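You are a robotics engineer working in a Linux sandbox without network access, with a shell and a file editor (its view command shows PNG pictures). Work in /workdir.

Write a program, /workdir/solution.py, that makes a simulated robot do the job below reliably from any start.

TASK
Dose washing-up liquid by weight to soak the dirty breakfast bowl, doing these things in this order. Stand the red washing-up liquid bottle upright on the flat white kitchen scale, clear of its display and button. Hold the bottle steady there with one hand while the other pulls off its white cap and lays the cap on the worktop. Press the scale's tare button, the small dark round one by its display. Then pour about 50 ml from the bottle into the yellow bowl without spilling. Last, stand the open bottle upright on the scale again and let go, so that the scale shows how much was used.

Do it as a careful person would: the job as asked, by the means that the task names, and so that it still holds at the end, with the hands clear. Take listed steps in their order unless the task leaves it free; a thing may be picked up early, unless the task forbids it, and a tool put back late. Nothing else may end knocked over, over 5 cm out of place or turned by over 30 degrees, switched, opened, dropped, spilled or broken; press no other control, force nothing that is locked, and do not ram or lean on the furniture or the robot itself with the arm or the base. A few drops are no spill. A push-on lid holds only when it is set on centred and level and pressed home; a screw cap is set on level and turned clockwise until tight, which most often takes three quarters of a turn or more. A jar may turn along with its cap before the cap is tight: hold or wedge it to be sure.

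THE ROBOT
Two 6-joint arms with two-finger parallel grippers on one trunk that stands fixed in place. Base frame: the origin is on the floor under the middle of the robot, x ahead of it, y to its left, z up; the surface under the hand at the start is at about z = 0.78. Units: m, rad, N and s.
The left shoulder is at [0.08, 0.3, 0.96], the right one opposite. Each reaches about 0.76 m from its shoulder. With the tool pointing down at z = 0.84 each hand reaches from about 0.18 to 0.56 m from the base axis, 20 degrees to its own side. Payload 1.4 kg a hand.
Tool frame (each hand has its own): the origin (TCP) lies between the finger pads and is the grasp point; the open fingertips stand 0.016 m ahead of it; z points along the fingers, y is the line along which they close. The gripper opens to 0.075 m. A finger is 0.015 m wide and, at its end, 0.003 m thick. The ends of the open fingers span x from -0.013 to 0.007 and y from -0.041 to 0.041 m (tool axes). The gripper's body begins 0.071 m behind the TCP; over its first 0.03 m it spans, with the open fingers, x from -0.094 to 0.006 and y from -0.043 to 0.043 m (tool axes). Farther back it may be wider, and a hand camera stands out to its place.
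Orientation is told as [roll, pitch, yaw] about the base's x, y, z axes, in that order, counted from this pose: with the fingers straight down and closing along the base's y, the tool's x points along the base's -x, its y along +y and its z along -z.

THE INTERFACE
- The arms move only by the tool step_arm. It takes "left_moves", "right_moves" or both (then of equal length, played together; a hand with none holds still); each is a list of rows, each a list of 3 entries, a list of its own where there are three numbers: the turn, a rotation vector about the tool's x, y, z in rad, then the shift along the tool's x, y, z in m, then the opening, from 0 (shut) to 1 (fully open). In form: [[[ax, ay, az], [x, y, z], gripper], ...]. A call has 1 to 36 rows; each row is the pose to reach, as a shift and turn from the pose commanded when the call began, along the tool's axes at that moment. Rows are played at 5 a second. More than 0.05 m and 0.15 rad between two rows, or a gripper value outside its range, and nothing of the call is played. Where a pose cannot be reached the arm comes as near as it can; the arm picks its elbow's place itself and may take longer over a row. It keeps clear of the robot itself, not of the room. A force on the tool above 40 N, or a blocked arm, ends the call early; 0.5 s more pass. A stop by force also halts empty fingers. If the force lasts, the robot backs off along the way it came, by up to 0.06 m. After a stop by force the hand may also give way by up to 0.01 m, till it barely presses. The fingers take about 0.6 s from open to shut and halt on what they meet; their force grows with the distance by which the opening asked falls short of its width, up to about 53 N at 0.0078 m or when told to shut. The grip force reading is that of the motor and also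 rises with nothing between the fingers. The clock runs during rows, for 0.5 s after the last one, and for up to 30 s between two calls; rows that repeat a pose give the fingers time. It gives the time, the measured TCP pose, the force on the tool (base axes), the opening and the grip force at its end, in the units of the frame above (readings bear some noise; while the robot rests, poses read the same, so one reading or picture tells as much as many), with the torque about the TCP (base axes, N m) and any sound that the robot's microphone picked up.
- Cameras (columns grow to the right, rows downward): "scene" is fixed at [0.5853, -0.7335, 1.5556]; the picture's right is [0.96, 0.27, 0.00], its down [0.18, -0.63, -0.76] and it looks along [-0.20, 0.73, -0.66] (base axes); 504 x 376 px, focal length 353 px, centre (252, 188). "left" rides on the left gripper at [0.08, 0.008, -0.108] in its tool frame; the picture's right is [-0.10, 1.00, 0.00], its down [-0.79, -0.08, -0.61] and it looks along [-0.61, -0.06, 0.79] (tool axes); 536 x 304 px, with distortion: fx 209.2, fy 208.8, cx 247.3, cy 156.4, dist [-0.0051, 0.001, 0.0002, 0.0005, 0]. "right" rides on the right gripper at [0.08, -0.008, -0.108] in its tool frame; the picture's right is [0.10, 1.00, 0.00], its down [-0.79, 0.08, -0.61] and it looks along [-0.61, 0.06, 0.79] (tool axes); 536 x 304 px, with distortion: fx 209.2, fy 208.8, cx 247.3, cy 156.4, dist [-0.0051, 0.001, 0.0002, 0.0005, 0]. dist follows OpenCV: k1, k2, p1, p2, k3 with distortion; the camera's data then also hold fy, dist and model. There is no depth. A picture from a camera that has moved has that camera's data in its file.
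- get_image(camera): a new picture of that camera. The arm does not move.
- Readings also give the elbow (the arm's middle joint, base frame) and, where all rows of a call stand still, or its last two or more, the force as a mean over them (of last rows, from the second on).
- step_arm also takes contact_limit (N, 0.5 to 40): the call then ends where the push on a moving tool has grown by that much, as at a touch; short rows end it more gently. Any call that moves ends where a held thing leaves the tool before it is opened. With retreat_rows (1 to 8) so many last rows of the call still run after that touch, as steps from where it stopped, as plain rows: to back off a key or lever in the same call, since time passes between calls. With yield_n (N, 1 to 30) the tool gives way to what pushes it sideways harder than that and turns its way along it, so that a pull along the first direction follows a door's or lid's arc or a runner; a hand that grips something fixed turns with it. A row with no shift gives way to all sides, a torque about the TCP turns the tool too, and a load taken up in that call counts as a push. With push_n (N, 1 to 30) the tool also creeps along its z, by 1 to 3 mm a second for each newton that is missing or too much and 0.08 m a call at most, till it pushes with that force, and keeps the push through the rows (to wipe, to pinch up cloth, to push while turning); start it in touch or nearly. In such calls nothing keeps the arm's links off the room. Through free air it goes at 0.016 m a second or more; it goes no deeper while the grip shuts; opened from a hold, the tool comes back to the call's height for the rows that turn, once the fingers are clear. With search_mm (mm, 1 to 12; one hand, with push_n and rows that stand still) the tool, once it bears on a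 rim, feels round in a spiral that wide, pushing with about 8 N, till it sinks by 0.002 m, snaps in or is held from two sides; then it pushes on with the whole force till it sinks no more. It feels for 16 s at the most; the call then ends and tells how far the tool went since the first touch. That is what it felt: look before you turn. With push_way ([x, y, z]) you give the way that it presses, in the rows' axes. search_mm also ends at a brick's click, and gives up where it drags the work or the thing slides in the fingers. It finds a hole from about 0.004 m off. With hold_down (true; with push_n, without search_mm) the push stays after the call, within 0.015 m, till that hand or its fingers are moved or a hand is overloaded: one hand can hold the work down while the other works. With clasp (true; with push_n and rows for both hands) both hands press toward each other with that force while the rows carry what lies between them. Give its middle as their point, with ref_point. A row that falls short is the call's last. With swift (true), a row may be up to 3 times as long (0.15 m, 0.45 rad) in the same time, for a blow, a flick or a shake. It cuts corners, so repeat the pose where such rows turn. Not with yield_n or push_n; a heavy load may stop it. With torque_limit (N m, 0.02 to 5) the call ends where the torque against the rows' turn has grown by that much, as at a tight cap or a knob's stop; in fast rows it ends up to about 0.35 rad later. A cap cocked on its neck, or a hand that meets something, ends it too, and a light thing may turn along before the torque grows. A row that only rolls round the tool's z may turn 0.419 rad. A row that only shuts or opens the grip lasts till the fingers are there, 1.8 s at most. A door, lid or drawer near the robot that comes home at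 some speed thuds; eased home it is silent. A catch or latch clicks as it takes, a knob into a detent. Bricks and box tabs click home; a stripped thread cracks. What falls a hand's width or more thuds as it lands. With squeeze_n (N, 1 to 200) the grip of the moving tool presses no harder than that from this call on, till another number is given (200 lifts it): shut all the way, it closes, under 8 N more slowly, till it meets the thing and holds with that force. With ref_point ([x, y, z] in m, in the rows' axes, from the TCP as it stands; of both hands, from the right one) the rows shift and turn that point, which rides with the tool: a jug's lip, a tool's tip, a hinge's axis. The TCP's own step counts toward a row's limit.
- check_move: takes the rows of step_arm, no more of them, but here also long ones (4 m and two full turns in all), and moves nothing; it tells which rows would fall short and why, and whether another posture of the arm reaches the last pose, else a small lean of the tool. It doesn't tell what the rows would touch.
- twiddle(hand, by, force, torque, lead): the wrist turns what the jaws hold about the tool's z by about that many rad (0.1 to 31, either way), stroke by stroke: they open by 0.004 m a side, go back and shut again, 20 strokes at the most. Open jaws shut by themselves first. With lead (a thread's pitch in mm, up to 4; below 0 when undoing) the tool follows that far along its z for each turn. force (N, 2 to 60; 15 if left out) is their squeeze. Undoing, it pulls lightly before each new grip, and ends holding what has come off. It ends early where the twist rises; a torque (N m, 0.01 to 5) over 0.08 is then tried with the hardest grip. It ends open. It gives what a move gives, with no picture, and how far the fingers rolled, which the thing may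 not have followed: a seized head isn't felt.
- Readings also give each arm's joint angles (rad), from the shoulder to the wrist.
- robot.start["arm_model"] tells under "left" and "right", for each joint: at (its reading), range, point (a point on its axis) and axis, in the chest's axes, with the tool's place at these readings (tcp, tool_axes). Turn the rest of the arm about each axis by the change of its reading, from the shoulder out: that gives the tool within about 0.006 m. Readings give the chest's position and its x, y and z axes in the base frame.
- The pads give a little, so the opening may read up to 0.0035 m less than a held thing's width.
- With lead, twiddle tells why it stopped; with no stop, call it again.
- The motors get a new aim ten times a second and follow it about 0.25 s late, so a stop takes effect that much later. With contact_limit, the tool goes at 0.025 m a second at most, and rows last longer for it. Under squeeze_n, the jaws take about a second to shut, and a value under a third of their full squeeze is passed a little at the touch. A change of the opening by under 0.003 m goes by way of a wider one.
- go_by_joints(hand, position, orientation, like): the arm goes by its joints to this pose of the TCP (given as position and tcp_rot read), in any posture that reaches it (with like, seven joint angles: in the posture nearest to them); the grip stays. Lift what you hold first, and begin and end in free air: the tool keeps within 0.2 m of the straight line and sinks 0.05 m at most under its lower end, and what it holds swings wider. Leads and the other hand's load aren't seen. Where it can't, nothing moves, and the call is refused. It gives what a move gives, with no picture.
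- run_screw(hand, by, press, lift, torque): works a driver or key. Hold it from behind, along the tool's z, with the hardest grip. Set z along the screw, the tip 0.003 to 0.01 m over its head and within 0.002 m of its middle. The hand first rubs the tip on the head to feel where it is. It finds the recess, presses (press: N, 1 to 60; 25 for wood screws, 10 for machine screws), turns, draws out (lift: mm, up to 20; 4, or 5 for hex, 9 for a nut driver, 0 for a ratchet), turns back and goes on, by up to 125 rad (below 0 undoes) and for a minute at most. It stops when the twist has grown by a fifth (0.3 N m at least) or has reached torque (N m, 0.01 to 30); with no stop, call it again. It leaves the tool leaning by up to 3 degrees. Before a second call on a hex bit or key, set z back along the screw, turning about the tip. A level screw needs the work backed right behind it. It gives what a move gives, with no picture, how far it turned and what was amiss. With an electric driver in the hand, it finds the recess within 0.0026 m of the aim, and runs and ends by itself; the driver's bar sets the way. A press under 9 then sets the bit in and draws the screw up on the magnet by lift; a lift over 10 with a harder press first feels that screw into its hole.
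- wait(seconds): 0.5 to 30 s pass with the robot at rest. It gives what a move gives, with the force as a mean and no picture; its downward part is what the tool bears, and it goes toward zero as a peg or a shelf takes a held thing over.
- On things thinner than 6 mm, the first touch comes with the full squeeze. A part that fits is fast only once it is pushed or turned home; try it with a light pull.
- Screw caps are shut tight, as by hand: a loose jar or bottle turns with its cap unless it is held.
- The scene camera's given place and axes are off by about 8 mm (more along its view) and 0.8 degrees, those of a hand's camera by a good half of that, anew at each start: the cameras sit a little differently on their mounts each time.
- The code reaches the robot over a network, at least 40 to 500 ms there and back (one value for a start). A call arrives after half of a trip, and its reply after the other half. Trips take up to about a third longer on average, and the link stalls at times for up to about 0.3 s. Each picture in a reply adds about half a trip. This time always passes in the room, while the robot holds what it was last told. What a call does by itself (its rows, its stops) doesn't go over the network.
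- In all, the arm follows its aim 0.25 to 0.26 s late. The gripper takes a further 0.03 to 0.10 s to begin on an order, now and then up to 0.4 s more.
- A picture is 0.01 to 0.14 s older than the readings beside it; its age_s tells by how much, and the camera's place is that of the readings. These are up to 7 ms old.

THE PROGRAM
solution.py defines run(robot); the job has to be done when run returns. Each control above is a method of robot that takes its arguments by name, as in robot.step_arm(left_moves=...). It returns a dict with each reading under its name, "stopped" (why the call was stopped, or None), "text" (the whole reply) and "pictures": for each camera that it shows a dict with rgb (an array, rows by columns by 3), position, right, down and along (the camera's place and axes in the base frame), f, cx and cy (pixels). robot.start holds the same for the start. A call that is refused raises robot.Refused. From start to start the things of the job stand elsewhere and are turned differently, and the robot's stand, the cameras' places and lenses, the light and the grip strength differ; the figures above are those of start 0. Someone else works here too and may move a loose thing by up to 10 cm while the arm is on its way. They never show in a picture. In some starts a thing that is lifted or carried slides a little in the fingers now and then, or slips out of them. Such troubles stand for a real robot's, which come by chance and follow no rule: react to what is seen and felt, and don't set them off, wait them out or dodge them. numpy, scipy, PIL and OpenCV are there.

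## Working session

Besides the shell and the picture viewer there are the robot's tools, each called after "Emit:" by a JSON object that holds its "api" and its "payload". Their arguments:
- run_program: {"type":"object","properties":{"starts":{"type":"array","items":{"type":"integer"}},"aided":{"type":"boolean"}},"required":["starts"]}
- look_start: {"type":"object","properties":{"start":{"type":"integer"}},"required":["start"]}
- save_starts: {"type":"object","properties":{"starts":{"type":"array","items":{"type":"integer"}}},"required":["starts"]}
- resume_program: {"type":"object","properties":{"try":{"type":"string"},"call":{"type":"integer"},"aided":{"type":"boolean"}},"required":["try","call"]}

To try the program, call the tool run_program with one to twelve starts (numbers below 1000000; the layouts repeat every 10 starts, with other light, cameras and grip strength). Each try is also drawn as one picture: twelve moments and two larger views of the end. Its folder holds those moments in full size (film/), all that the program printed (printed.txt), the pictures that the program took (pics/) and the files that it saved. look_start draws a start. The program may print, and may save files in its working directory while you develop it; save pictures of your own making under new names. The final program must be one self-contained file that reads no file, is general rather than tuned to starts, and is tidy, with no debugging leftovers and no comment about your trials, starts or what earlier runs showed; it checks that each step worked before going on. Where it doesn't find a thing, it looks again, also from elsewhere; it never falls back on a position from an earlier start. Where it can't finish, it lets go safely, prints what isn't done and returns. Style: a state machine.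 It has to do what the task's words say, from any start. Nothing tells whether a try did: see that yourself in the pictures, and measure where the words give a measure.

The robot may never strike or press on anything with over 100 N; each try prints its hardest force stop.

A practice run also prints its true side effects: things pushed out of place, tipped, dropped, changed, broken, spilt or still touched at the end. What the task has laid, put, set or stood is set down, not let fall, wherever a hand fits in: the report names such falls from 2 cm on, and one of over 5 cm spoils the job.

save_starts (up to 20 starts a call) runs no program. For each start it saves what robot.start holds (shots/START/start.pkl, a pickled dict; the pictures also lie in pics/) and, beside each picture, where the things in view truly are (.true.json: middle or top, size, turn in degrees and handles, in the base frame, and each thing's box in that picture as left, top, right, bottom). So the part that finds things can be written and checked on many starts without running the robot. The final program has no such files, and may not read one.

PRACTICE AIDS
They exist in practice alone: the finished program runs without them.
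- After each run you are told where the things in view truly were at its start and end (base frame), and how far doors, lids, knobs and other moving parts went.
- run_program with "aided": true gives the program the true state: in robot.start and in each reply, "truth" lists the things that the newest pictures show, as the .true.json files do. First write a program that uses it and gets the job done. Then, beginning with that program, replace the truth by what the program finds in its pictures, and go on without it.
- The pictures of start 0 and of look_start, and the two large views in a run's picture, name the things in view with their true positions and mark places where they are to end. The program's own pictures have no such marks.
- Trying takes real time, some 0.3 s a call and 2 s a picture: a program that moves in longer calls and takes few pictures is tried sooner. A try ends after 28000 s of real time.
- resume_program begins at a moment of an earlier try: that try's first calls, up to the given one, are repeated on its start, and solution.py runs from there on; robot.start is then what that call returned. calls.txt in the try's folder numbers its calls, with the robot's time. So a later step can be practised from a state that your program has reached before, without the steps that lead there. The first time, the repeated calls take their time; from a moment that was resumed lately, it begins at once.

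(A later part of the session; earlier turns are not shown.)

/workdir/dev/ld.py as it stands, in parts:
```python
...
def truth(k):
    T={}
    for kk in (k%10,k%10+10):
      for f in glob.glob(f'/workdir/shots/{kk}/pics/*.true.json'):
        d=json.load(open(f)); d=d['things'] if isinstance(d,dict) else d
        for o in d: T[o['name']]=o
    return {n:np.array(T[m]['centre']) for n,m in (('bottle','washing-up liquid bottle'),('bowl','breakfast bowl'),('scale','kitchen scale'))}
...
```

```bash
cd /workdir && cat dev/e4.py dev/bot3.py dev/plan.py
```

```text
def main(b,robot):
    for h in ('left','right'): b.shift(h,0.09*UP)
    b.jgo('left',[0.33,0.22,1.13],aim(D(-17),D(60)),1); b.look('left','survey',True)
    b.jgo('right',[0.33,-0.20,1.13],aim(D(22),D(60)),1); b.look('right','survey',True); b.look('scene')
    B=b.T('washing-up liquid bottle'); S=b.T('kitchen scale pan','top'); foot=B-[0,0,0.105]
    yaw=b.bearing('left',B); dip=D(20); hh=0.09
    b.jgo('left',foot+[0,0,0.2]-0.11*hdg(yaw),aim(yaw,dip),1)
    foot,axis=b.servo('left',foot,yaw,dip,hh,[0.09,0.045])
    axis=unit(axis-hdg(yaw)*(axis@hdg(yaw))); R=align(UP,axis)@aim(yaw,dip); p=foot+hh*axis
    b.settle('left',p,R,1); b.grip('left',0); b.tb(); p,R=b.pose('left')
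    b.shift('left',0.07*UP,v=0.015); b.tb(); b.wait('left',1); b.wait('left',2); b.tb()
    R2=rv([0,0,D(-55)-yaw])@R; p2=np.array([S[0],S[1],p[2]+0.018])
    b.settle('left',p2+[0,0,0.02],R2,0,tol=0.003,v=0.025); b.tb(); b.wait('left',1)
    for i in range(9):
        z=b.pose('left')[0][2]; b.shift('left',-0.006*UP); b.tb()
        if i>1 and z-b.pose('left')[0][2]<0.002: break
    b.grip('left',1); b.wait('left',1); b.tb()
    foot=b.T('washing-up liquid bottle')-[0,0,0.105]; yaw=D(-60); dip=D(11); hh=0.095
    b.shift('left',-0.05*hdg(D(-55))+0.005*UP)
    foot,axis=b.servo('left',foot,yaw,dip,hh,[0.07,0.045]); b.look('right','weight'); b.look('scene')
    axis=unit(axis-hdg(yaw)*(axis@hdg(yaw))); R=align(UP,axis)@aim(yaw,dip); p=foot+hh*axis
    b.settle('left',p,R,1); b.grip('left',0); b.tb(); hold=b.pose('left'); holdcmd=b.cmd['left']
    b.jgo('left',*hold,F=-2)
    foot=b.T('washing-up liquid bottle')-[0,0,0.105]; yaw=D(50); dip=D(18)
    b.jgo('right',foot+[0,0,0.21]-0.13*hdg(yaw),aim(yaw,dip),0.72)
    foot,axis=b.servo('right',foot,yaw,dip,0.207,[0.11,0.04],g=0.72,rise=0)
    axis=unit(axis-hdg(yaw)*(axis@hdg(yaw))); R=align(UP,axis)@aim(yaw,dip); p=foot+0.207*axis
    b.settle('right',p,R,0.72); b.look('right','atcap'); b.grip('right',0); b.tb(); cap=b.pose('right')
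    ql=b.K['left'].ik(*hold); qr=b.K['right'].ik(*cap)
    for F in (5,7,8,9,10,11,12,13,14):
        wl=b.jway('left',ql-jac(b.K['left'],ql)[2]*min(F-3,7)/KP,0.015); wr=b.jway('right',qr+jac(b.K['right'],qr)[2]*F/KP,0.015)
        n=max(len(wl),len(wr)); r=b.play({'left':wl+wl[-1:]*(n-len(wl)),'right':wr+wr[-1:]*(n-len(wr))}); print('F',F); b.show('left',*hold); b.show('right',*cap); b.tb()
        if 'pop' in r['text']: break
    b.jgo('left',*hold,F=-1.5,v=0.015); b.jgo('right',cap[0]+0.05*UP-0.03*hdg(yaw),cap[1]); b.look('right','capoff')
    b.shift('right',-0.09*hdg(yaw)); b.look('right','capoff'); b.look('scene')
    P=S+[-0.16,-0.03,0]; P[2]=0.796; yaw=b.bearing('right',P); R=aim(yaw,D(55))
    b.jgo('right',P+0.14*UP,R); b.look('right','spot'); b.settle('right',P+0.02*UP,R,0,tol=0.003); b.tb()
    for i in range(9):
        z=b.pose('right')[0][2]; b.shift('right',-0.006*UP); b.tb()
        if i>1 and z-b.pose('right')[0][2]<0.002: break
    b.grip('right',0.7); b.tb(); b.shift('right',0.12*UP); b.look('right','laid'); b.tb()
    b.jgo('left',*hold); b.grip('left',1); b.shift('left',-0.10*hdg(D(-60))+0.02*UP); b.look('left','open'); b.look('scene'); b.tb()
KP=np.array([80,80,80,10,10,10.])
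class Bot(Bot):
    def __init__(s,robot):
        super().__init__(robot); s.cmd={h:s.pose(h) for h in s.K}; s.g={h:1 for h in s.K}; s.ncall=0
    def note(s,tag,rep):
        s.ncall=getattr(s,'ncall',0)+1; rep=super().note(tag,rep)
        if hasattr(s,'cmd'): s.log[-1].update(cmd=dict(s.cmd),g=dict(s.g),mount=dict(s.mount),n=s.ncall,known=dict(s.truth))
        return rep
    def restore(s,run,n):
        d=[d for d in pickle.load(open(f'/workdir/runs/{run}/log.pkl','rb')) if d.get('n')==n][0]
        s.cmd,s.g,s.mount,s.ncall=d['cmd'],d['g'],d['mount'],n; s.truth={**d['known'],**s.truth}; s.last={**d['state'],**s.last}
    def play(s,ways,**kw):
        mv={}
        for h,way in ways.items():
            p0,Ra=s.cmd[h]; mv[h+'_moves']=[[logr(Ra.T@R).tolist(),(Ra.T@(p-p0)).tolist(),s.g[h]] for p,R in way]; s.cmd[h]=way[-1]
        rep=s.r.step_arm(**mv,**kw); s.last.update({k:v for k,v in rep.items() if k.startswith(('left_','right_'))})
        if rep['stopped']:
            for h in ways: s.cmd[h]=s.pose(h)
        s.note('play',rep)
        for l in rep['text'].split('\n'):
            if not l.startswith(('left_','right_','chest','time')) and 'allow' not in l: print('    !!',l)
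        return rep
    def show(s,h,p=None,R=None,rep=None):
        pm,Rm=s.pose(h); q=s.K[h].ik(pm,Rm); qc=s.K[h].ik(*s.cmd[h]); f=lambda a,n=1:' '.join(f'{x:.{n}f}' for x in a)
        print(f"#{s.ncall} t={s.last['time_s']:.1f} {h[0]} [{f(pm,4)}]",'' if p is None else f"err [{f((pm-p)*1e3)}] {np.degrees(np.linalg.norm(logr(Rm@R.T))):.1f}d",'off [',f((qc-q)*1e3,0) if q is not None and qc is not None else None,'] F [',f(s.last[h+'_contact_force']),'] gap',s.last[h+'_finger_gap'])
    def lerp(s,a,b,v,w):
        d=logr(a[1].T@b[1]); n=int(max(1,np.ceil(np.linalg.norm(b[0]-a[0])/v),np.ceil(np.linalg.norm(d)/w)))
        return [(a[0]+(b[0]-a[0])*i/n,a[1]@rv(d*i/n)) for i in range(1,n+1)]
    def run(s,h,way,**kw):
        for i in range(0,len(way),36): rep=s.play({h:way[i:i+36]},**kw)
        return rep
    def go(s,h,p,R,g=None,v=0.03,w=0.12,**kw):
        if g is not None: s.g[h]=g
        pm,Rm=s.pose(h); pc,Rc=s.cmd[h]; p=np.array(p,float)
        rep=s.run(h,s.lerp(s.cmd[h],(pc+p-pm,Rc@Rm.T@R),v,w),**kw); s.show(h,p,R); return rep
    def jway(s,h,q1,v=0.04,w=0.13):
        K=s.K[h]; q0=K.ik(*s.cmd[h]); n=1
        while True:
            way=[K.fk(q0+(q1-q0)*i/n) for i in range(n+1)]
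            if all(np.linalg.norm(b[0]-a[0])<v and np.linalg.norm(logr(a[1].T@b[1]))<w for a,b in zip(way,way[1:])): return way[1:]
            n+=1
    def jgo(s,h,p,R,g=None,v=0.04,w=0.13,F=0,**kw):
        if g is not None: s.g[h]=g
        K=s.K[h]; p=np.array(p,float); m=K.margin(p,R)
        if m<0.02: print('LOW MARGIN',h,p,m)
        q=K.ik(p,R); rep=s.run(h,s.jway(h,q+jac(K,q)[2]*F/KP,v,w),**kw); s.show(h,p,R); return rep
    def grip(s,h,g,n=1,**kw):
        p,R=s.pose(h); s.g[h]=g; rep=s.play({h:[s.cmd[h]]*n},**kw); s.show(h,p,R); return rep
    def shift(s,h,d,v=0.03,**kw):
        p,R=s.pose(h); rep=s.run(h,s.lerp(s.cmd[h],(s.cmd[h][0]+d,s.cmd[h][1]),v,1),**kw); s.show(h,p+d,R); return rep
    def wait(s,h,t):
        r=s.note('wait',s.r.wait(seconds=t)); s.show(h); print('    mean',r.get(h+'_mean force'))
    def tb(s):
        o=s.truth['washing-up liquid bottle']; c=s.truth.get('washing-up liquid cap',{}); print('   T',o['centre'],o['tilt'],o['foot_top_z'][0],'cap',c.get('centre'),c.get('tilt'))
HAND=np.array([(0,.04,.012,.006),(0,-.04,.012,.006),(-.01,.05,-.05,.018),(-.01,-.05,-.05,.018),(-.085,.055,-.068,.012),(-.085,-.055,-.068,.012),(-.05,.05,-.072,.015),(-.05,-.05,-.072,.015),(-.01,0,-.08,.018),(-.075,0,-.09,.022),(-.044,0,-.11,.035),(-.044,0,-.16,.04),(.08,0,-.11,.02),(.03,0,-.125,.012)])
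def arm_spheres(K,q):
    (S,E,J,W),p,R=K.chain(q); n=hdg(q[0]+np.pi/2); m=np.cross(unit(W-J),n)
    P=[np.r_[a+(b-a)*t,0.042] for a,b in((S,E),(E,J)) for t in(.25,.5,.75,1)]+[np.r_[W+0.07*m,0.04]]
    return np.vstack([np.c_[p+HAND[:,:3]@R.T,HAND[:,3]],P])
def gapof(A,B): return (np.linalg.norm(A[:,None,:3]-B[None,:,:3],axis=2)-A[:,None,3]-B[None,:,3]).min()
def bottle_spheres(foot,axis): return np.array([np.r_[foot+h*axis,r] for h,r in((.02,.037),(.06,.034),(.1,.034),(.145,.034),(.195,.017))])
def pour_pose(lip,psi,spin,th,dip,hh):
    """spin 0: gripper level, coming from the left of heading; 90: from above"""
    Rb=rv([0,0,psi])@rv([0,th,0]); R=Rb@aim(spin-np.pi/2,dip)
    return lip-Rb@[0.012,0,0.21-hh],R,lip-Rb@[0.012,0,0.21],Rb[:,2]
```

```bash
cd /workdir && cat dev/e5.py dev/e7.py dev/t6.py dev/g1.py; cat dev/bot2.py | head -120
```

```text
def main(b,robot):
    b.restore('005_start14',75)
    T=b.T('kitchen scale tare button')+[0,0,0.002]; yaw=b.bearing('right',T); R=aim(yaw,D(38),D(60))
    print('cam side',R[:,0]); tip=np.array([0.005,0,0.016]); p=T-R@tip
    b.jgo('left',[0.38,0.22,1.13],aim(D(-25),D(58)),0)
    b.jgo('right',p+0.09*UP-0.10*hdg(yaw),R,0); b.look('right','tare0')
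    b.settle('right',p+0.025*UP,R,0,tol=0.003); b.look('right','tare1')
    for i in range(10):
        z=b.pose('right')[0][2]; b.shift('right',-0.006*UP); print(b.truth['kitchen scale tare button']['now'])
        if i>1 and z-b.pose('right')[0][2]<0.002: break
    b.look('right','tare2'); at=b.pose('right')
    for F in (3,4.5):
        b.jgo('right',*at,F=-F,v=0.015); print(F,b.truth['kitchen scale tare button']['now']); b.look('right','tare3')
    b.jgo('right',*at,v=0.02); b.jgo('right',p+0.04*UP-0.01*hdg(yaw),R,0); b.look('right','tare4')
    b.jgo('right',p+0.09*UP-0.10*hdg(yaw),R,0); b.look('right','tare5')
    foot=b.T('washing-up liquid bottle')-[0,0,0.105]; yaw=b.bearing('right',foot); dip=D(14); hh=0.105
    b.jgo('right',foot+[0,0,0.17]-0.08*hdg(yaw),aim(yaw,dip),1)
    foot,axis=b.servo('right',foot,yaw,dip,hh,[0.07,0.045])
    axis=unit(axis-hdg(yaw)*(axis@hdg(yaw))); R=align(UP,axis)@aim(yaw,dip); p=foot+hh*axis
    b.settle('right',p,R,1); b.grip('right',0); b.tb(); p,R=b.pose('right'); b.look('right','held')
    b.jgo('right',p+0.085*UP,R,F=2.3,v=0.015); b.tb()
    C=b.T('breakfast bowl'); C[2]=0.8; psi=b.bearing('right',C)+D(75)
    PP=lambda th: pour_pose(C+UP*np.interp(th,[0,45,60,80,90],[.29,.235,.18,.11,.095]),psi,D(35),D(th),dip,hh)[:2]
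    for th in (0,30,60): b.jgo('right',*PP(th),F=2.3); b.tb()
    b.run('left',b.jway('left',np.array([-0.63,0.62,1.22,0.59,-0.76,-0.89]))); b.look('left','pour'); b.look('scene'); b.look('right')
    print('RESUME AT',b.ncall)
    for th in (75,80,83,86,89,92,95):
        b.go('right',*PP(th),w=0.06); print('tilt',th); b.tb(); b.look('left','pour')
    b.look('scene'); b.look('right'); print(b.truth['washing-up liquid bottle'],b.truth['breakfast bowl'])
    b.go('right',*PP(60)); b.look('left'); print(b.truth.keys())
def main(b,robot):
    b.restore('007_start14',114); dip=D(14); hh=0.105
    C=b.T('breakfast bowl'); C[2]=0.8; psi=b.bearing('right',C)+D(75)
    PP=lambda th: pour_pose(C+UP*np.interp(th,[0,45,60,80,90],[.29,.235,.18,.12,.10]),psi,D(35),D(th),dip,hh)[:2]
    def lk():
        b.look('left','pour'); print('   look',b.ncall)
    b.go('right',*PP(80),w=0.1); b.go('right',*PP(87),w=0.06); b.tb(); lk()
    lip=C+UP*0.10; p0,Ra=b.cmd['right']; ax=hdg(psi+np.pi/2)
    def at(th): A=rv(ax*D(th-87)); return lip+A@(p0-lip),A@Ra
    for th,n in ((90,3),(91,3),(92,3),(93,3),(94,3),(94,3),(94.5,1),(95,1),(95,1),(95.5,1),(96,0),(96,0),(96.5,0),(97,0),(97,1),(97.5,1),(98,1)):
        b.play({'right':[at(th-4),at(th-2),at(th-0.7),at(th)]+[at(th)]*n+[at(th-3),at(th-6)]+[at(th-6)]*3}); print('dip',th,n,end=''); lk()
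    b.go('right',*PP(60),w=0.08); lk()
    for th in (30,0): b.jgo('right',*PP(th),F=2.3)
    S=b.T('kitchen scale pan','top'); yaw=b.bearing('right',S); R=aim(yaw,dip); p=S+hh*UP
    b.jgo('right',p+0.07*UP,R,F=2.3,v=0.02); b.settle('right',p+0.025*UP,R,0,tol=0.003); b.tb()
    for i in range(9):
        z=b.pose('right')[0][2]; b.shift('right',-0.006*UP); b.tb()
        if i>1 and z-b.pose('right')[0][2]<0.002: break
    lk(); b.grip('right',1); b.tb(); lk(); b.shift('right',-0.1*hdg(yaw)+0.01*UP); b.tb(); lk(); b.look('right')
for f in 'lib0 vis am bot2 bot3 plan'.split(): exec(open(f'dev/{f}.py').read())
from scipy.optimize import minimize
K={h:Kin(ARM_MODEL[h],np.array([0,0,.96])) for h in ARM_MODEL}
d=pickle.load(open('shots/4/start.pkl','rb')); v0=View(d['pictures']['left']); p=np.array(d['left_position']); R=rpy2R(d['left_tcp_rot']); v0.p=R.T@(v0.p-p); v0.R=R.T@v0.R
m=hand_mask(v0,np.zeros(3),np.eye(3),0); m[[0,-1]]=1; m[:,[0,-1]]=1; free=cv2.distanceTransform((m<.5).astype(np.uint8),cv2.DIST_L2,3)
bowls=[(.514,-.326),(.335,-.252),(.436,-.183),(.54,-.287),(.488,-.33),(.424,-.259),(.5,-.42),(.33,-.15)]
for bw in bowls:
    C=np.array([*bw,0.80]); be=np.arctan2(bw[1]+.3,bw[0]-.06); print('bowl',bw)
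    for spin in (0,20,35,50):
        out=[]
        for dp in (45,60,75,90,105,120,135):
            mm=min(K['right'].margin(*pour_pose(C+[0,0,z],be+D(dp),D(spin),D(th),D(12),0.1)[:2]) for th,z in((0,.28),(45,.22),(80,.11),(90,.095),(105,.095)))
            out.append(round(float(mm),2))
        print('   spin',spin,out)
    lip=C+[0,0,.095]; p,R,foot,ax=pour_pose(lip,be+D(90),D(35),D(90),D(12),.1); obs=np.vstack([arm_spheres(K['right'],K['right'].ik(p,R)),bottle_spheres(foot,ax)])
    ring=np.array([C+[0,0,.048]+0.075*hdg(a) for a in np.arange(12)*np.pi/6])
    def cost(q,show=False):
        k=K['left']; p,R=k.fk(q); c=p+R@v0.p; dv=c-C; el=np.arcsin(unit(dv)[2]); dist=np.linalg.norm(dv)
        uv=v0.project((ring-p)@R); fr=sample(free,uv)-np.abs(uv-np.clip(uv,0,[535,303])).sum(1).clip(0,300); S=arm_spheres(k,q); g=gapof(S,obs); low=(S[:,2]-S[:,3]).min()
        mg=min((q-k.lo).min(),(k.hi-q).min(),q[2]-.44)
        if show: print('   q',q.round(2),'p',p.round(3),'el %.0f az %.0f dist %.3f free %.0f gap %.3f low %.3f'%(np.degrees(el),np.degrees(np.arctan2(dv[1],dv[0])),dist,fr.min(),g,low))
        return dist+max(0,D(55)-el)*0.5+np.maximum(0,20-fr).mean()*0.01+max(0,.05-g)*10+max(0,.88-low)*10+max(0,.08-mg)*5
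    rng=np.random.default_rng(0); best=[]
    Q=rng.uniform([-1.1,0,.5,0,-1,-2],[-.4,1.2,1.5,1.4,1,2],(400,6)); Q=sorted(Q,key=cost)[:3]
    for r in sorted([minimize(cost,q,method='Nelder-Mead',options=dict(maxfev=700)) for q in Q],key=lambda r:r.fun)[:2]: cost(r.x,True)
def main(robot):
    rd=dict(robot.start); L=Arm(robot,'left',rd); R=Arm(robot,'right',rd)
    for a in (L,R): a.rise(1.04); a.go(*a.lookout())
    L.look(); R.look(); robot.get_image(camera='scene'); print(L.mount is not None,R.mount is not None)
    B=robot.T('washing-up liquid bottle'); T=robot.T('kitchen scale tare button')
    yaw=R.model.bearing(T); R.opening=0; R.go(T+0.13*UP-0.09*heading(yaw),aim(yaw,40*DEG,60*DEG)); R.look()
    yaw=L.model.bearing(B)-35*DEG
    L.go(at_height(B,1.06)-0.16*heading(yaw),aim(yaw,35*DEG)); L.look(); print(B,robot.T('washing-up liquid bottle'))
np.set_printoptions(precision=4,suppress=True,linewidth=200)
def hdg(a): return np.array([np.cos(a),np.sin(a),0])
def align(a,b): c=np.cross(a,b); return rv(unit(c)*np.arctan2(np.linalg.norm(c),np.dot(a,b)))
class Bot(Bot):
    def __init__(s,robot):
        super().__init__(robot)
        print('start keys',[k for k in robot.start if 'left' not in k and 'right' not in k])
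        am=robot.start.get('arm_model') or ARM_MODEL
        s.K={h:Kin(am[h],np.array([0,0,0.96])) for h in('left','right')}; s.mount={h:np.zeros(6) for h in s.K}
    def T(s,name,key='centre'): return np.array(s.truth[name][key])
    def tb(s):
        o=s.truth['washing-up liquid bottle']; c=s.truth.get('washing-up liquid cap',{}); print('   truth bottle',o['centre'],o['yaw'],o['tilt'],o['foot_top_z'],'cap',c.get('centre'),c.get('tilt'),{k:v for k,v in o.items() if k not in('name','centre','size','yaw','tilt','foot_top_z')})
    def look(s,h,tag='',cal=False):
        v=View(s.img(h,tag))
        if h=='scene': v.mask=np.zeros(v.rgb.shape[:2],np.float32); return v
        p,R=s.pose(h)
        if cal: s.mount[h],q=fit_mount(v,p,R); print('mount',h,s.mount[h].tolist(),q)
        x=s.mount[h]; v=moved(v,np.r_[R@x[:3],R@x[3:]]); v.mask=hand_mask(v,p,R,s.last[h+'_finger_gap']); return v
    def jgo(s,h,p,R,g,v=0.04,w=0.13,**kw):
        K=s.K[h]; p=np.array(p,float); m=K.margin(p,R)
        if m<0.02: print('LOW MARGIN',h,p,m)
        while True:
            p0,Ra=s.pose(h); q0=K.ik(p0,Ra); q1=K.ik(p,R); n=1
            while True:
                way=[K.fk(q0+(q1-q0)*i/n) for i in range(n+1)]
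                if all(np.linalg.norm(b[0]-a[0])<v and np.linalg.norm(logr(a[1].T@b[1]))<w for a,b in zip(way,way[1:])): break
                n+=1
            rep=s.note('jgo',s.r.step_arm(**{h+'_moves':s.rows(h,way[1:37],g,1,1)},**kw))
            if n<=36: break
        s.show(h,p,R,rep); return rep
    def show(s,h,p,R,rep):
        super().show(h,p,R,rep)
        for k,v in rep.items():
            if k in('sound','sounds') or (' ' in k and not any(w in k for w in('joint angles','chest','allow','mean force'))): print('    !!',k,v)
    def settle(s,h,p,R,g,tol=0.002,n=3,**kw):
        for i in range(n):
            s.go(h,p,R,g,**kw); pm,Rm=s.pose(h)
            if np.linalg.norm(pm-p)<tol: break
    def bearing(s,h,P): d=np.array(P)-s.K[h].root; return np.arctan2(d[1],d[0])
    def servo(s,h,foot,yaw,dip,hh,backs,g=1,rise=0.25):
        axis=UP
        for i,back in enumerate(backs):
            A=align(UP,axis); R=A@aim(yaw,dip); p=foot+hh*axis-back*A@hdg(yaw)+UP*max(0,back-0.04)*rise
            s.settle(h,p,R,g,tol=0.004 if back>0.05 else 0.0015,v=0.02)
            foot,axis,good,seen=fit_bottle(s.look(h,'servo'),foot,axis,reaches=(25,10,5) if i==0 else (8,4))
            pm,Rm=s.pose(h); print('   fit',foot,np.degrees(axis[:2]),good,seen,'in tool',Rm.T@(foot+hh*axis-pm)); s.tb()
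        return foot,axis
KP=np.array([80,80,80,30,10,10.])
def jac(K,q):
    p,R=K.fk(q); J=[]
    for i in range(6):
        p2,R2=K.fk(q+1e-5*np.eye(6)[i]); J.append(np.r_[p2-p,logr(R2@R.T)]/1e-5)
    return np.array(J).T
```

View /workdir/start0/pics/000_scene.png

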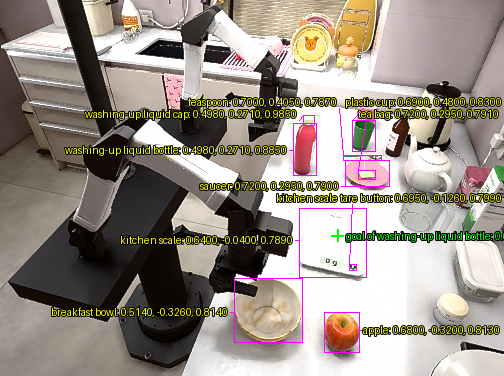

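```bash
cd /workdir && cut -c1-190 runs/005_start14/printed.txt | head -150
```

```text
start keys ['stopped', 'text', 'time_s', 'chest position', 'chest axes', 'truth', 'pictures', 'arm_model']
#1 t=1.2 l [0.3061 0.3034 0.9720] err [-0.1 0.6 -3.9] 0.7d off [ -3 -11 -6 5 1 -2 ] F [ -0.7 -0.2 -1.1 ] gap 0.0751
#2 t=2.4 r [0.3949 -0.3000 0.9705] err [-2.8 -0.1 -4.9] 1.0d off [ -0 -4 -16 3 0 2 ] F [ -2.2 -0.8 -2.1 ] gap 0.0752
#3 t=4.1 l [0.3318 0.2205 1.1268] err [1.8 0.5 -3.2] 0.5d off [ -1 -6 -7 5 -4 1 ] F [ -2.8 2.0 -5.2 ] gap 0.0751
mount left [-0.00028151648001699744, 0.00023284841950176182, 0.009995883541104752, 0.017553151467644933, 0.008364942538230401, 0.0064299453279976805] 0.9210526315789473
#5 t=6.2 r [0.3314 -0.2011 1.1269] err [1.4 -1.1 -3.1] 0.6d off [ 5 -7 -4 1 -0 1 ] F [ -0.5 -1.4 -3.7 ] gap 0.0752
mount right [-0.0030966907575311307, 0.0015188868813677623, -0.0048898251682890515, -0.012526120875767766, 0.00129635491358621, -0.005298980879306373] 0.9473684210526315
#8 t=8.4 l [0.3676 0.2877 0.9839] err [1.5 -0.5 3.9] 0.3d off [ 5 -4 18 -14 -5 -4 ] F [ 3.5 -2.9 3.5 ] gap 0.0751
#9 t=10.3 l [0.3867 0.2873 0.8806] err [0.6 -0.2 -1.9] 0.2d off [ 4 6 11 -16 -4 -1 ] F [ -0.2 -0.8 4.1 ] gap 0.0751
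   fit [0.4781 0.2923 0.7753] [-2.9532 -4.2933] 72 88 in tool [-0.0148  0.0015  0.0869]
   T [0.476, 0.284, 0.885] 0 0.78 cap [0.476, 0.284, 0.985] 0
#11 t=11.8 l [0.4235 0.2884 0.8598] err [-5.0 1.0 -4.2] 0.7d off [ -1 0 -8 -0 0 6 ] F [ -2.6 1.5 3.5 ] gap 0.0751
#12 t=12.6 l [0.4294 0.2881 0.8637] err [0.9 0.7 -0.3] 0.2d off [ -4 -8 -7 10 2 5 ] F [ 0.0 0.0 -2.5 ] gap 0.0751
   fit [0.4754 0.2899 0.7779] [-0.768  -4.3817] 63 88 in tool [-0.0172 -0.0031  0.0417]
   T [0.476, 0.284, 0.885] 0 0.78 cap [0.476, 0.284, 0.985] 0
#14 t=13.9 l [0.4760 0.2836 0.8726] err [0.9 0.6 4.9] 0.8d off [ -5 9 -8 8 2 -1 ] F [ -4.1 1.8 3.0 ] gap 0.0751
#15 t=14.7 l [0.4751 0.2832 0.8663] err [-0.0 0.2 -1.4] 0.3d off [ -5 6 -6 3 3 -4 ] F [ -2.3 0.3 -2.4 ] gap 0.0751
#16 t=16.3 l [0.4755 0.2833 0.8662] err [0.4 0.1 -0.1] 0.1d off [ -4 5 -5 4 1 -3 ] F [ -2.4 0.7 1.0 ] gap 0.0647
   T [0.476, 0.284, 0.885] 0 0.78 cap [0.476, 0.283, 0.985] 0
#17 t=17.9 l [0.4656 0.2833 0.9106] err [-9.9 0.0 -25.6] 4.8d off [ -4 -28 -16 -35 3 -4 ] F [ 0.0 1.1 -5.7 ] gap 0.0647
   T [0.468, 0.283, 0.928] 5 0.82 cap [0.476, 0.282, 1.028] 5
#18 t=19.5 l [0.4657 0.2833 0.9108]  off [ -4 -28 -16 -36 3 -4 ] F [ -0.4 0.6 -5.7 ] gap 0.0647
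    mean [-0.01, 0.88, -5.16]
#19 t=22.2 l [0.4659 0.2832 0.9110]  off [ -3 -28 -15 -36 3 -4 ] F [ -0.2 2.2 -4.3 ] gap 0.0647
    mean [0.01, 0.91, -5.1]
   T [0.468, 0.283, 0.929] 5 0.82 cap [0.476, 0.282, 1.028] 5
#20 t=25.4 l [0.6434 0.0342 0.9080] err [3.4 6.2 3.8] 1.8d off [ -5 -2 -29 -33 -15 1 ] F [ -12.4 4.0 -0.5 ] gap 0.0647
#21 t=26.3 l [0.6404 0.0299 0.9041] err [0.4 1.9 -0.1] 0.1d off [ -9 -2 -29 -37 -12 -1 ] F [ -10.9 2.6 -2.1 ] gap 0.0647
   T [0.636, 0.033, 0.92] 0 0.815 cap [0.637, 0.032, 1.02] 0
#22 t=27.9 l [0.6401 0.0294 0.9040]  off [ -8 -2 -28 -37 -11 -2 ] F [ -8.0 2.4 -1.5 ] gap 0.0647
    mean [-6.85, 2.54, -1.74]
#23 t=28.7 l [0.6394 0.0289 0.8971] err [-0.7 -0.5 -0.9] 0.6d off [ -7 -5 -18 -56 -9 -3 ] F [ -5.5 2.5 -1.1 ] gap 0.0647
   T [0.635, 0.032, 0.913] 1 0.807 cap [0.637, 0.031, 1.013] 1
#24 t=29.6 l [0.6400 0.0279 0.8925] err [0.6 -1.0 1.4] 0.0d off [ -6 -7 -10 -62 -10 -3 ] F [ -2.6 0.2 0.5 ] gap 0.0647
   T [0.636, 0.031, 0.909] 1 0.803 cap [0.637, 0.03, 1.008] 1
#25 t=30.4 l [0.6408 0.0273 0.8875] err [0.8 -0.6 1.0] 0.2d off [ -5 -8 -4 -63 -10 -3 ] F [ -3.0 0.6 -1.1 ] gap 0.0647
   T [0.637, 0.03, 0.903] 1 0.798 cap [0.638, 0.03, 1.003] 1
#26 t=31.2 l [0.6426 0.0264 0.8873] err [1.8 -0.9 5.8] 0.8d off [ -5 -3 -1 -56 -10 -2 ] F [ 0.4 -0.3 0.3 ] gap 0.0647
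   T [0.638, 0.03, 0.903] 0 0.798 cap [0.638, 0.03, 1.003] 0
#27 t=32.3 l [0.6463 0.0244 0.8942] err [3.7 -2.0 6.9] 2.2d off [ -6 -4 -0 -19 -2 -2 ] F [ -2.6 -0.2 -0.1 ] gap 0.0752
#28 t=33.9 l [0.6463 0.0242 0.8944]  off [ -5 -4 1 -21 -3 -3 ] F [ 0.0 0.0 -0.3 ] gap 0.0752
    mean [-0.07, 0.4, -0.5]
   T [0.638, 0.03, 0.903] 0 0.798 cap [0.638, 0.03, 1.003] 0
#29 t=35.0 l [0.6186 0.0602 0.8986] err [1.0 -5.0 -0.8] 0.4d off [ 2 -15 12 -14 -5 3 ] F [ 7.1 -1.6 -2.4 ] gap 0.0752
#30 t=36.0 l [0.6033 0.0915 0.9023] err [0.3 0.9 1.8] 0.8d off [ 0 -11 5 -5 -3 -7 ] F [ 7.6 -1.0 -2.4 ] gap 0.0752
   fit [0.6486 0.0369 0.7993] [-4.4173 -2.2532] 78 85 in tool [-0.0046  0.0038  0.0699]
   T [0.637, 0.03, 0.903] 0 0.798 cap [0.637, 0.03, 1.003] 0
#32 t=37.3 l [0.6167 0.0741 0.9054] err [-2.1 2.0 10.4] 0.7d off [ -4 16 -10 -1 4 6 ] F [ -5.4 0.1 1.9 ] gap 0.0752
#33 t=38.1 l [0.6199 0.0726 0.8944] err [1.1 0.5 -0.6] 0.2d off [ -5 13 -5 -7 4 -0 ] F [ -4.6 1.1 2.3 ] gap 0.0752
   fit [0.6484 0.0327 0.7976] [-4.607  -1.7269] 84 87 in tool [-0.0072 -0.0035  0.047 ]
   T [0.637, 0.03, 0.903] 0 0.798 cap [0.637, 0.03, 1.003] 0
#37 t=39.8 l [0.6419 0.0288 0.8954] err [0.5 0.1 3.1] 0.8d off [ -5 17 -11 8 6 -3 ] F [ -7.6 1.7 2.5 ] gap 0.0752
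#38 t=40.7 l [0.6425 0.0283 0.8926] err [1.1 -0.4 0.3] 0.2d off [ -6 13 -3 6 9 -2 ] F [ -3.7 2.4 -1.3 ] gap 0.0752
#39 t=42.3 l [0.6420 0.0281 0.8912] err [-0.5 -0.2 -1.4] 0.3d off [ -5 13 -2 -2 8 -6 ] F [ -5.2 1.2 0.4 ] gap 0.0639
   T [0.638, 0.031, 0.903] 0 0.798 cap [0.638, 0.031, 1.003] 0
#40 t=43.1 l [0.6422 0.0288 0.8909] err [0.2 0.7 -0.3] 0.2d off [ -1 15 13 31 7 -3 ] F [ -0.3 -0.5 2.7 ] gap 0.0639
#41 t=46.0 r [0.5521 -0.0667 1.0132] err [-2.3 1.9 5.2] 0.4d off [ -6 14 -3 -2 8 -7 ] F [ 0.6 1.5 3.3 ] gap 0.0541
#42 t=47.1 r [0.5660 -0.0584 0.9980] err [-1.3 -5.1 -7.0] 0.7d off [ 5 13 -23 6 -3 -4 ] F [ -5.4 -2.6 0.0 ] gap 0.0541
#43 t=47.9 r [0.5689 -0.0516 1.0074] err [1.6 1.7 2.4] 0.6d off [ 1 11 -15 7 0 -0 ] F [ -2.6 -0.8 -0.9 ] gap 0.0541
   fit [0.646  0.043  0.8006] [-2.5304 -3.6768] 42 51 in tool [-0.0318  0.0001  0.1011]
   T [0.638, 0.031, 0.903] 0 0.798 cap [0.638, 0.03, 1.003] 0
#45 t=49.8 r [0.6106 -0.0016 1.0074] err [-0.6 -0.8 3.5] 0.2d off [ 2 18 -15 -1 -2 3 ] F [ -8.0 -3.8 -0.8 ] gap 0.0541
#46 t=50.6 r [0.6117 -0.0008 1.0025] err [0.5 0.0 -1.4] 0.4d off [ 3 13 -6 -12 -6 5 ] F [ -4.5 -3.2 0.4 ] gap 0.0541
   fit [0.6334 0.0329 0.8015] [1.9277 0.3112] 37 43 in tool [-0.0165  0.0004  0.0424]
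   T [0.638, 0.031, 0.903] 0 0.798 cap [0.638, 0.03, 1.003] 0
#48 t=51.9 r [0.6378 0.0312 1.0113] err [0.9 1.2 2.9] 0.9d off [ 2 15 -14 10 -6 -0 ] F [ -9.6 -4.5 -1.6 ] gap 0.0541
#49 t=52.7 r [0.6373 0.0303 1.0080] err [0.4 0.3 -0.4] 0.3d off [ 3 12 -12 12 -7 -6 ] F [ -7.1 -2.8 -1.4 ] gap 0.0541
#51 t=54.5 r [0.6367 0.0307 1.0078] err [-0.6 0.4 -0.2] 0.2d off [ 1 12 -9 5 -6 -4 ] F [ -8.6 -3.5 0.4 ] gap 0.0329
   T [0.638, 0.031, 0.903] 0 0.798 cap [0.638, 0.03, 1.003] 0
F 5
#52 t=56.1 l [0.6421 0.0285 0.8911] err [0.1 0.4 -0.1] 0.2d off [ -1 14 13 32 9 0 ] F [ -2.0 1.2 2.1 ] gap 0.0639
#52 t=56.1 r [0.6373 0.0305 1.0104] err [0.6 -0.2 2.6] 0.3d off [ 1 -39 -23 -100 9 1 ] F [ -4.3 -2.3 -3.8 ] gap 0.0329
   T [0.638, 0.031, 0.903] 0 0.798 cap [0.638, 0.03, 1.003] 0
F 7
#53 t=57.2 l [0.6420 0.0287 0.8907] err [0.0 0.6 -0.5] 0.4d off [ -1 30 22 70 12 1 ] F [ 1.1 -0.3 3.8 ] gap 0.0639
#53 t=57.2 r [0.6374 0.0310 1.0115] err [0.7 0.3 3.7] 0.6d off [ 0 -53 -38 -132 14 -1 ] F [ -4.4 -2.7 -5.1 ] gap 0.0329
   T [0.638, 0.031, 0.903] 0 0.798 cap [0.638, 0.031, 1.003] 0
    !! heard: pop
F 8
#54 t=58.0 l [0.6434 0.0295 0.8900] err [1.4 1.4 -1.2] 0.9d off [ -1 37 28 87 2 5 ] F [ 1.1 0.6 4.0 ] gap 0.0639
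#54 t=58.0 r [0.6490 0.0372 1.0715] err [12.3 6.5 63.7] 11.1d off [ 2 -38 1 -39 4 0 ] F [ 2.9 1.6 -0.4 ] gap 0.0329
   T [0.64, 0.032, 0.903] 0 0.798 cap [0.65, 0.038, 1.066] 11
#55 t=59.3 l [0.6437 0.0298 0.8916] err [1.7 1.7 0.4] 0.5d off [ -2 11 9 28 -3 2 ] F [ 2.5 -0.1 -0.6 ] gap 0.0639
#56 t=60.6 r [0.6203 0.0105 1.0494] err [2.9 2.8 -8.4] 0.4d off [ -3 -22 10 6 2 -1 ] F [ -2.1 0.0 -2.0 ] gap 0.0329
#58 t=62.2 r [0.5614 -0.0598 1.0528] err [-1.0 -1.4 3.4] 0.6d off [ -2 -16 14 -12 4 -4 ] F [ 7.5 3.4 2.7 ] gap 0.0329
#61 t=64.5 r [0.4792 -0.0037 0.9376] err [-0.8 -1.7 1.6] 0.2d off [ 3 10 -11 4 -4 3 ] F [ -2.2 -2.3 -1.1 ] gap 0.0329
#63 t=66.3 r [0.4824 0.0011 0.8224] err [2.4 3.1 6.4] 0.5d off [ 2 13 8 -11 -7 1 ] F [ 0.3 -0.4 2.4 ] gap 0.0329
#64 t=67.1 r [0.4797 -0.0014 0.8153] err [-0.3 0.6 -0.7] 0.2d off [ -0 11 9 -12 -5 2 ] F [ -1.4 -1.4 1.6 ] gap 0.0329
   T [0.639, 0.032, 0.903] 0 0.798 cap [0.482, -0.003, 0.808] 37
#65 t=68.0 r [0.4791 -0.0013 0.8095] err [-0.6 0.1 0.2] 0.3d off [ -1 11 14 -21 -4 1 ] F [ -3.5 -2.5 2.1 ] gap 0.0329
   T [0.639, 0.032, 0.903] 0 0.798 cap [0.481, -0.004, 0.803] 37
#66 t=68.8 r [0.4795 -0.0016 0.8044] err [0.4 -0.3 0.9] 0.1d off [ -0 13 12 -20 -6 2 ] F [ 0.5 -0.3 2.8 ] gap 0.0329
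   T [0.639, 0.032, 0.903] 0 0.798 cap [0.481, -0.004, 0.797] 37
#67 t=69.7 r [0.4797 -0.0014 0.8041] err [0.2 0.2 5.7] 0.1d off [ -0 25 16 -34 -5 2 ] F [ -0.4 -1.3 4.3 ] gap 0.0323
   T [0.639, 0.032, 0.903] 0 0.798 cap [0.482, -0.004, 0.797] 37
#68 t=71.1 r [0.4803 -0.0015 0.8047] err [0.6 -0.1 0.6] 0.1d off [ 1 25 20 -39 -7 2 ] F [ 0.2 0.4 0.9 ] gap 0.0526
   T [0.639, 0.032, 0.903] 0 0.798 cap [0.474, -0.01, 0.789] 0
#69 t=72.6 r [0.4763 -0.0058 0.8997] err [-4.0 -4.3 -25.0] 1.6d off [ 3 -14 -11 3 -7 5 ] F [ -0.1 -0.4 -2.3 ] gap 0.0526
   T [0.639, 0.032, 0.903] 0 0.798 cap [0.474, -0.01, 0.789] 0
#71 t=73.6 l [0.6435 0.0297 0.8918] err [1.5 1.6 0.6] 0.3d off [ -3 -0 3 -1 -2 0 ] F [ 0.2 0.3 0.3 ] gap 0.0639
#72 t=74.7 l [0.6435 0.0297 0.8918] err [0.0 0.0 0.0] 0.1d off [ -3 -1 4 -3 0 -1 ] F [ 0.5 -0.4 0.3 ] gap 0.0752
#73 t=76.1 l [0.5921 0.1149 0.9044] err [-1.4 -1.4 -7.4] 1.1d off [ 0 -13 3 -5 -5 4 ] F [ 5.0 -1.3 -1.5 ] gap 0.0752
   T [0.637, 0.033, 0.903] 0 0.798 cap [0.474, -0.01, 0.789] 0
```

```bash
cd /workdir && cut -c1-170 runs/007_start14/printed.txt | head -70; python3 - <<'E'
exec(open('dev/ld.py').read())
for k in range(10): 
    T=truth(k); print(k,{n:v.round(3).tolist() for n,v in T.items()})
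for h in KIN: print(h,KIN[h].root,KIN[h].links,KIN[h].low,KIN[h].high,KIN[h].wrist_in_tool)
E
```

```text
start keys ['stopped', 'text', 'time_s', 'chest position', 'chest axes', 'taken', 'truth', 'pictures', 'arm_model']
cam side [-0.5784  0.7143 -0.394 ]
#76 t=79.9 l [0.3825 0.2193 1.1255] err [2.5 -0.7 -4.5] 0.4d off [ 0 -7 -11 11 -0 2 ] F [ 2.0 1.2 -2.7 ] gap 0.0001
#77 t=82.8 r [0.5927 -0.1174 0.8957] err [1.0 -0.4 -7.1] 0.9d off [ -1 -18 10 -5 5 8 ] F [ 6.7 0.9 -0.4 ] gap 0.0001
#79 t=84.4 r [0.6845 -0.0850 0.8495] err [-1.5 -1.2 11.7] 1.4d off [ 2 16 -19 14 -2 9 ] F [ -11.5 -3.7 0.8 ] gap 0.0001
#80 t=85.4 r [0.6858 -0.0835 0.8382] err [-0.2 0.3 0.4] 0.3d off [ 2 18 -23 16 -4 5 ] F [ -10.8 -3.5 2.8 ] gap 0.0001
#82 t=86.4 r [0.6861 -0.0834 0.8334] err [0.3 0.1 1.2] 0.2d off [ 2 18 -15 5 -3 4 ] F [ -7.8 -2.7 2.0 ] gap 0.0001
-0.0
#83 t=87.2 r [0.6864 -0.0838 0.8276] err [0.3 -0.4 0.2] 0.1d off [ 3 17 -10 -1 -3 4 ] F [ 4.1 1.7 1.2 ] gap 0.0001
-0.0
#84 t=88.1 r [0.6869 -0.0825 0.8236] err [0.5 1.3 2.0] 0.2d off [ 1 18 -6 -4 -1 4 ] F [ -9.3 -3.1 2.1 ] gap 0.0001
-0.0
#85 t=88.9 r [0.6869 -0.0825 0.8163] err [0.0 0.0 -1.3] 0.1d off [ 1 15 -4 -4 -2 5 ] F [ -1.2 -0.6 0.7 ] gap 0.0001
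-0.0
#86 t=89.8 r [0.6888 -0.0826 0.8152] err [1.9 -0.1 4.9] 0.7d off [ 2 21 -4 1 -4 4 ] F [ -1.4 -0.4 2.4 ] gap 0.0001
-0.0
    !! heard: click
#88 t=91.0 r [0.6879 -0.0846 0.8126] err [-0.9 -2.0 -2.6] 0.5d off [ 2 22 14 46 -9 -7 ] F [ -2.8 -0.2 2.9 ] gap 0.0001
3 0.0019
#90 t=92.2 r [0.6871 -0.0835 0.8115] err [-1.7 -0.9 -3.7] 0.4d off [ 0 35 15 80 -11 -11 ] F [ -1.8 -0.7 3.0 ] gap 0.0001
4.5 0.002
#92 t=93.7 r [0.6898 -0.0817 0.8156] err [1.0 0.9 0.4] 0.5d off [ -1 -1 -2 12 0 -2 ] F [ -3.6 -1.6 -0.2 ] gap 0.0001
#93 t=94.6 r [0.6767 -0.0856 0.8468] err [0.1 1.5 -6.0] 0.3d off [ -2 -14 3 8 -2 -5 ] F [ -1.1 -0.7 -1.2 ] gap 0.0001
#95 t=96.0 r [0.5905 -0.1140 0.8956] err [-1.2 3.0 -7.2] 0.7d off [ -8 -14 -1 4 10 -5 ] F [ 6.6 2.4 -1.2 ] gap 0.0001
#97 t=98.9 r [0.5679 -0.0075 0.9611] err [0.2 -0.5 -6.9] 1.1d off [ 2 -11 6 -14 -4 -2 ] F [ 3.0 1.1 0.8 ] gap 0.0749
#98 t=100.1 r [0.5766 -0.0014 0.9248] err [0.2 0.6 14.3] 1.2d off [ 2 16 8 -23 -6 -4 ] F [ -1.4 -1.7 2.4 ] gap 0.0749
#99 t=101.0 r [0.5761 -0.0018 0.9107] err [-0.3 0.2 0.2] 0.4d off [ 2 16 1 -10 -6 -1 ] F [ 1.9 0.3 1.4 ] gap 0.0749
   fit [0.6352 0.036  0.8039] [ 1.7856 -0.0928] 74 84 in tool [-0.0154  0.0013  0.0712]
   T [0.637, 0.033, 0.903] 0 0.798 cap [0.474, -0.01, 0.789] 0
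#101 t=102.2 r [0.5985 0.0114 0.9101] err [-1.0 -2.0 -1.2] 0.3d off [ 2 17 -12 4 -3 3 ] F [ -6.8 -4.6 2.3 ] gap 0.0749
#102 t=103.1 r [0.6004 0.0127 0.9110] err [0.9 -0.7 -0.3] 0.4d off [ 3 15 -13 12 0 7 ] F [ -6.1 -4.3 1.1 ] gap 0.0749
   fit [0.6354 0.0376 0.8038] [ 1.4017 -0.4105] 75 82 in tool [-0.0096  0.0023  0.0436]
   T [0.637, 0.033, 0.903] 0 0.798 cap [0.474, -0.01, 0.789] 0
#104 t=104.3 r [0.6358 0.0353 0.9091] err [-0.5 -0.6 0.3] 0.3d off [ 3 19 -16 6 2 5 ] F [ -7.8 -4.6 0.9 ] gap 0.0749
#105 t=105.9 r [0.6356 0.0359 0.9085] err [-0.2 0.6 -0.6] 0.2d off [ 1 17 -15 7 4 8 ] F [ -5.2 -3.3 1.9 ] gap 0.0646
   T [0.638, 0.032, 0.903] 0 0.798 cap [0.474, -0.01, 0.789] 0
#107 t=108.6 r [0.6345 0.0333 0.9770] err [-1.1 -2.6 -16.5] 1.2d off [ 3 -31 -40 -33 -3 2 ] F [ -0.2 -0.7 -5.4 ] gap 0.0646
   T [0.635, 0.031, 0.969] 1 0.863 cap [0.474, -0.01, 0.789] 0
#108 t=111.0 r [0.4388 -0.1943 0.9835] err [2.3 0.7 -1.5] 0.9d off [ -7 -21 3 -63 20 -2 ] F [ 4.6 1.4 -1.8 ] gap 0.0646
   T [0.437, -0.193, 0.983] 0 0.878 cap [0.474, -0.01, 0.789] 0
#109 t=112.6 r [0.4360 -0.2454 0.9618] err [-2.5 0.4 -6.6] 1.2d off [ 4 -18 -25 -36 -8 -13 ] F [ -2.0 0.4 -5.7 ] gap 0.0646
   T [0.435, -0.245, 0.961] 29 0.849 cap [0.474, -0.01, 0.789] 0
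#110 t=114.3 r [0.4397 -0.2799 0.9420] err [-0.2 -0.0 4.1] 0.9d off [ 6 2 -2 -59 -19 -16 ] F [ 0.0 -1.8 1.3 ] gap 0.0646
   T [0.44, -0.281, 0.94] 58 0.849 cap [0.474, -0.01, 0.789] 0
RESUME AT 114
#115 t=119.1 r [0.4407 -0.2865 0.9117] err [0.5 0.9 -0.2] 0.3d off [ 4 4 -2 -65 -26 -21 ] F [ -0.1 -1.3 -0.1 ] gap 0.0646
tilt 75
   T [0.443, -0.288, 0.91] 74 0.841 cap [0.474, -0.01, 0.789] 0
#117 t=120.4 r [0.4418 -0.2897 0.9032] err [1.6 -1.3 -0.4] 0.1d off [ 9 1 -2 -60 -32 -18 ] F [ -0.6 -1.4 -0.4 ] gap 0.0646
tilt 80
   T [0.444, -0.291, 0.901] 79 0.84 cap [0.474, -0.01, 0.789] 0
#119 t=121.4 r [0.4404 -0.2880 0.9046] err [0.2 0.6 -0.0] 0.4d off [ 6 -1 -7 -47 -29 -22 ] F [ 0.6 -1.0 0.1 ] gap 0.0646
tilt 83
   T [0.443, -0.29, 0.902] 82 0.847 cap [0.474, -0.01, 0.789] 0
#121 t=122.5 r [0.4394 -0.2887 0.9046] err [-0.8 -0.2 -1.0] 0.3d off [ 3 -3 -13 -39 -24 -21 ] F [ -1.2 -0.6 0.0 ] gap 0.0646
tilt 86
   T [0.442, -0.291, 0.902] 85 0.852 cap [0.474, -0.01, 0.789] 0
#123 t=123.5 r [0.4386 -0.2884 0.9044] err [-1.6 -0.3 -2.3] 0.6d off [ 4 -1 -17 -48 -31 -23 ] F [ -3.4 -2.1 -2.6 ] gap 0.0646
tilt 89
   T [0.441, -0.291, 0.902] 88 0.857 cap [0.474, -0.01, 0.789] 0
#125 t=124.5 r [0.4407 -0.2879 0.9096] err [0.5 -0.5 -1.1] 0.8d off [ 4 -5 -17 -50 -31 -14 ] F [ -1.7 -3.5 -4.2 ] gap 0.0646
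tilt 92
   T [0.443, -0.29, 0.907] 92 0.862 cap [0.474, -0.01, 0.789] 0
#127 t=125.5 r [0.4416 -0.2869 0.9171] err [1.5 -0.4 1.0] 0.6d off [ 5 -7 -19 -35 -29 -12 ] F [ -0.8 -0.9 -2.7 ] gap 0.0646
tilt 95
   T [0.444, -0.289, 0.915] 94 0.865 cap [0.474, -0.01, 0.789] 0
{'name': 'washing-up liquid bottle', 'centre': [0.445, -0.289, 0.915], 'size': [0.066, 0.064, 0.21], 'yaw': 172.0, 'tilt': 94, 'foot_top_z': [0.865, 0.965]} {'name': 'bre
#131 t=128.1 r [0.4371 -0.2785 0.9341] err [-2.8 1.4 -3.8] 0.7d off [ -1 -15 -24 -25 -7 -7 ] F [ 3.5 2.0 -3.1 ] gap 0.0646
dict_keys(['washing-up liquid bottle', 'kitchen scale pan', 'kitchen scale tare button', 'breakfast bowl', 'washing-up liquid cap', 'apple', 'lid', 'food box', 'top pan u
0 {'bottle': [0.498, 0.271, 0.885], 'bowl': [0.514, -0.326, 0.814], 'scale': [0.64, -0.04, 0.789]}
1 {'bottle': [0.398, 0.266, 0.885], 'bowl': [0.335, -0.252, 0.814], 'scale': [0.54, -0.04, 0.789]}
2 {'bottle': [0.436, 0.319, 0.885], 'bowl': [0.487, -0.276, 0.814], 'scale': [0.59, 0.01, 0.789]}
3 {'bottle': [0.45, 0.284, 0.885], 'bowl': [0.424, -0.259, 0.814], 'scale': [0.54, 0.01, 0.789]}
4 {'bottle': [0.476, 0.284, 0.885], 'bowl': [0.436, -0.183, 0.814], 'scale': [0.64, 0.01, 0.789]}
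5 {'bottle': [0.485, 0.211, 0.885], 'bowl': [0.54, -0.287, 0.814], 'scale': [0.64, -0.04, 0.789]}
6 {'bottle': [0.471, 0.287, 0.885], 'bowl': [0.448, -0.214, 0.814], 'scale': [0.54, 0.01, 0.789]}
7 {'bottle': [0.403, 0.222, 0.885], 'bowl': [0.482, -0.293, 0.814], 'scale': [0.59, 0.01, 0.789]}
8 {'bottle': [0.444, 0.301, 0.885], 'bowl': [0.436, -0.174, 0.814], 'scale': [0.59, 0.06, 0.789]}
9 {'bottle': [0.558, 0.229, 0.885], 'bowl': [0.488, -0.33, 0.814], 'scale': [0.64, -0.04, 0.789]}
left [0.06 0.3  0.96] [0.02   0.264  0.2522 0.074 ] [-2.5    -1.5357  0.2    -1.2957 -1.5359 -2.0595] [2.5    2.0597 2.8141 1.7761 1.5359 2.0595] [-0.044   0.     -0.1662]
right [ 0.06 -0.3   0.96] [0.02   0.264  0.2523 0.074 ] [-2.5    -1.5364  0.2    -1.2959 -1.5359 -2.0595] [2.5    2.059  2.8147 1.7759 1.5359 2.0595] [-0.044   0.     -0.1663]
```

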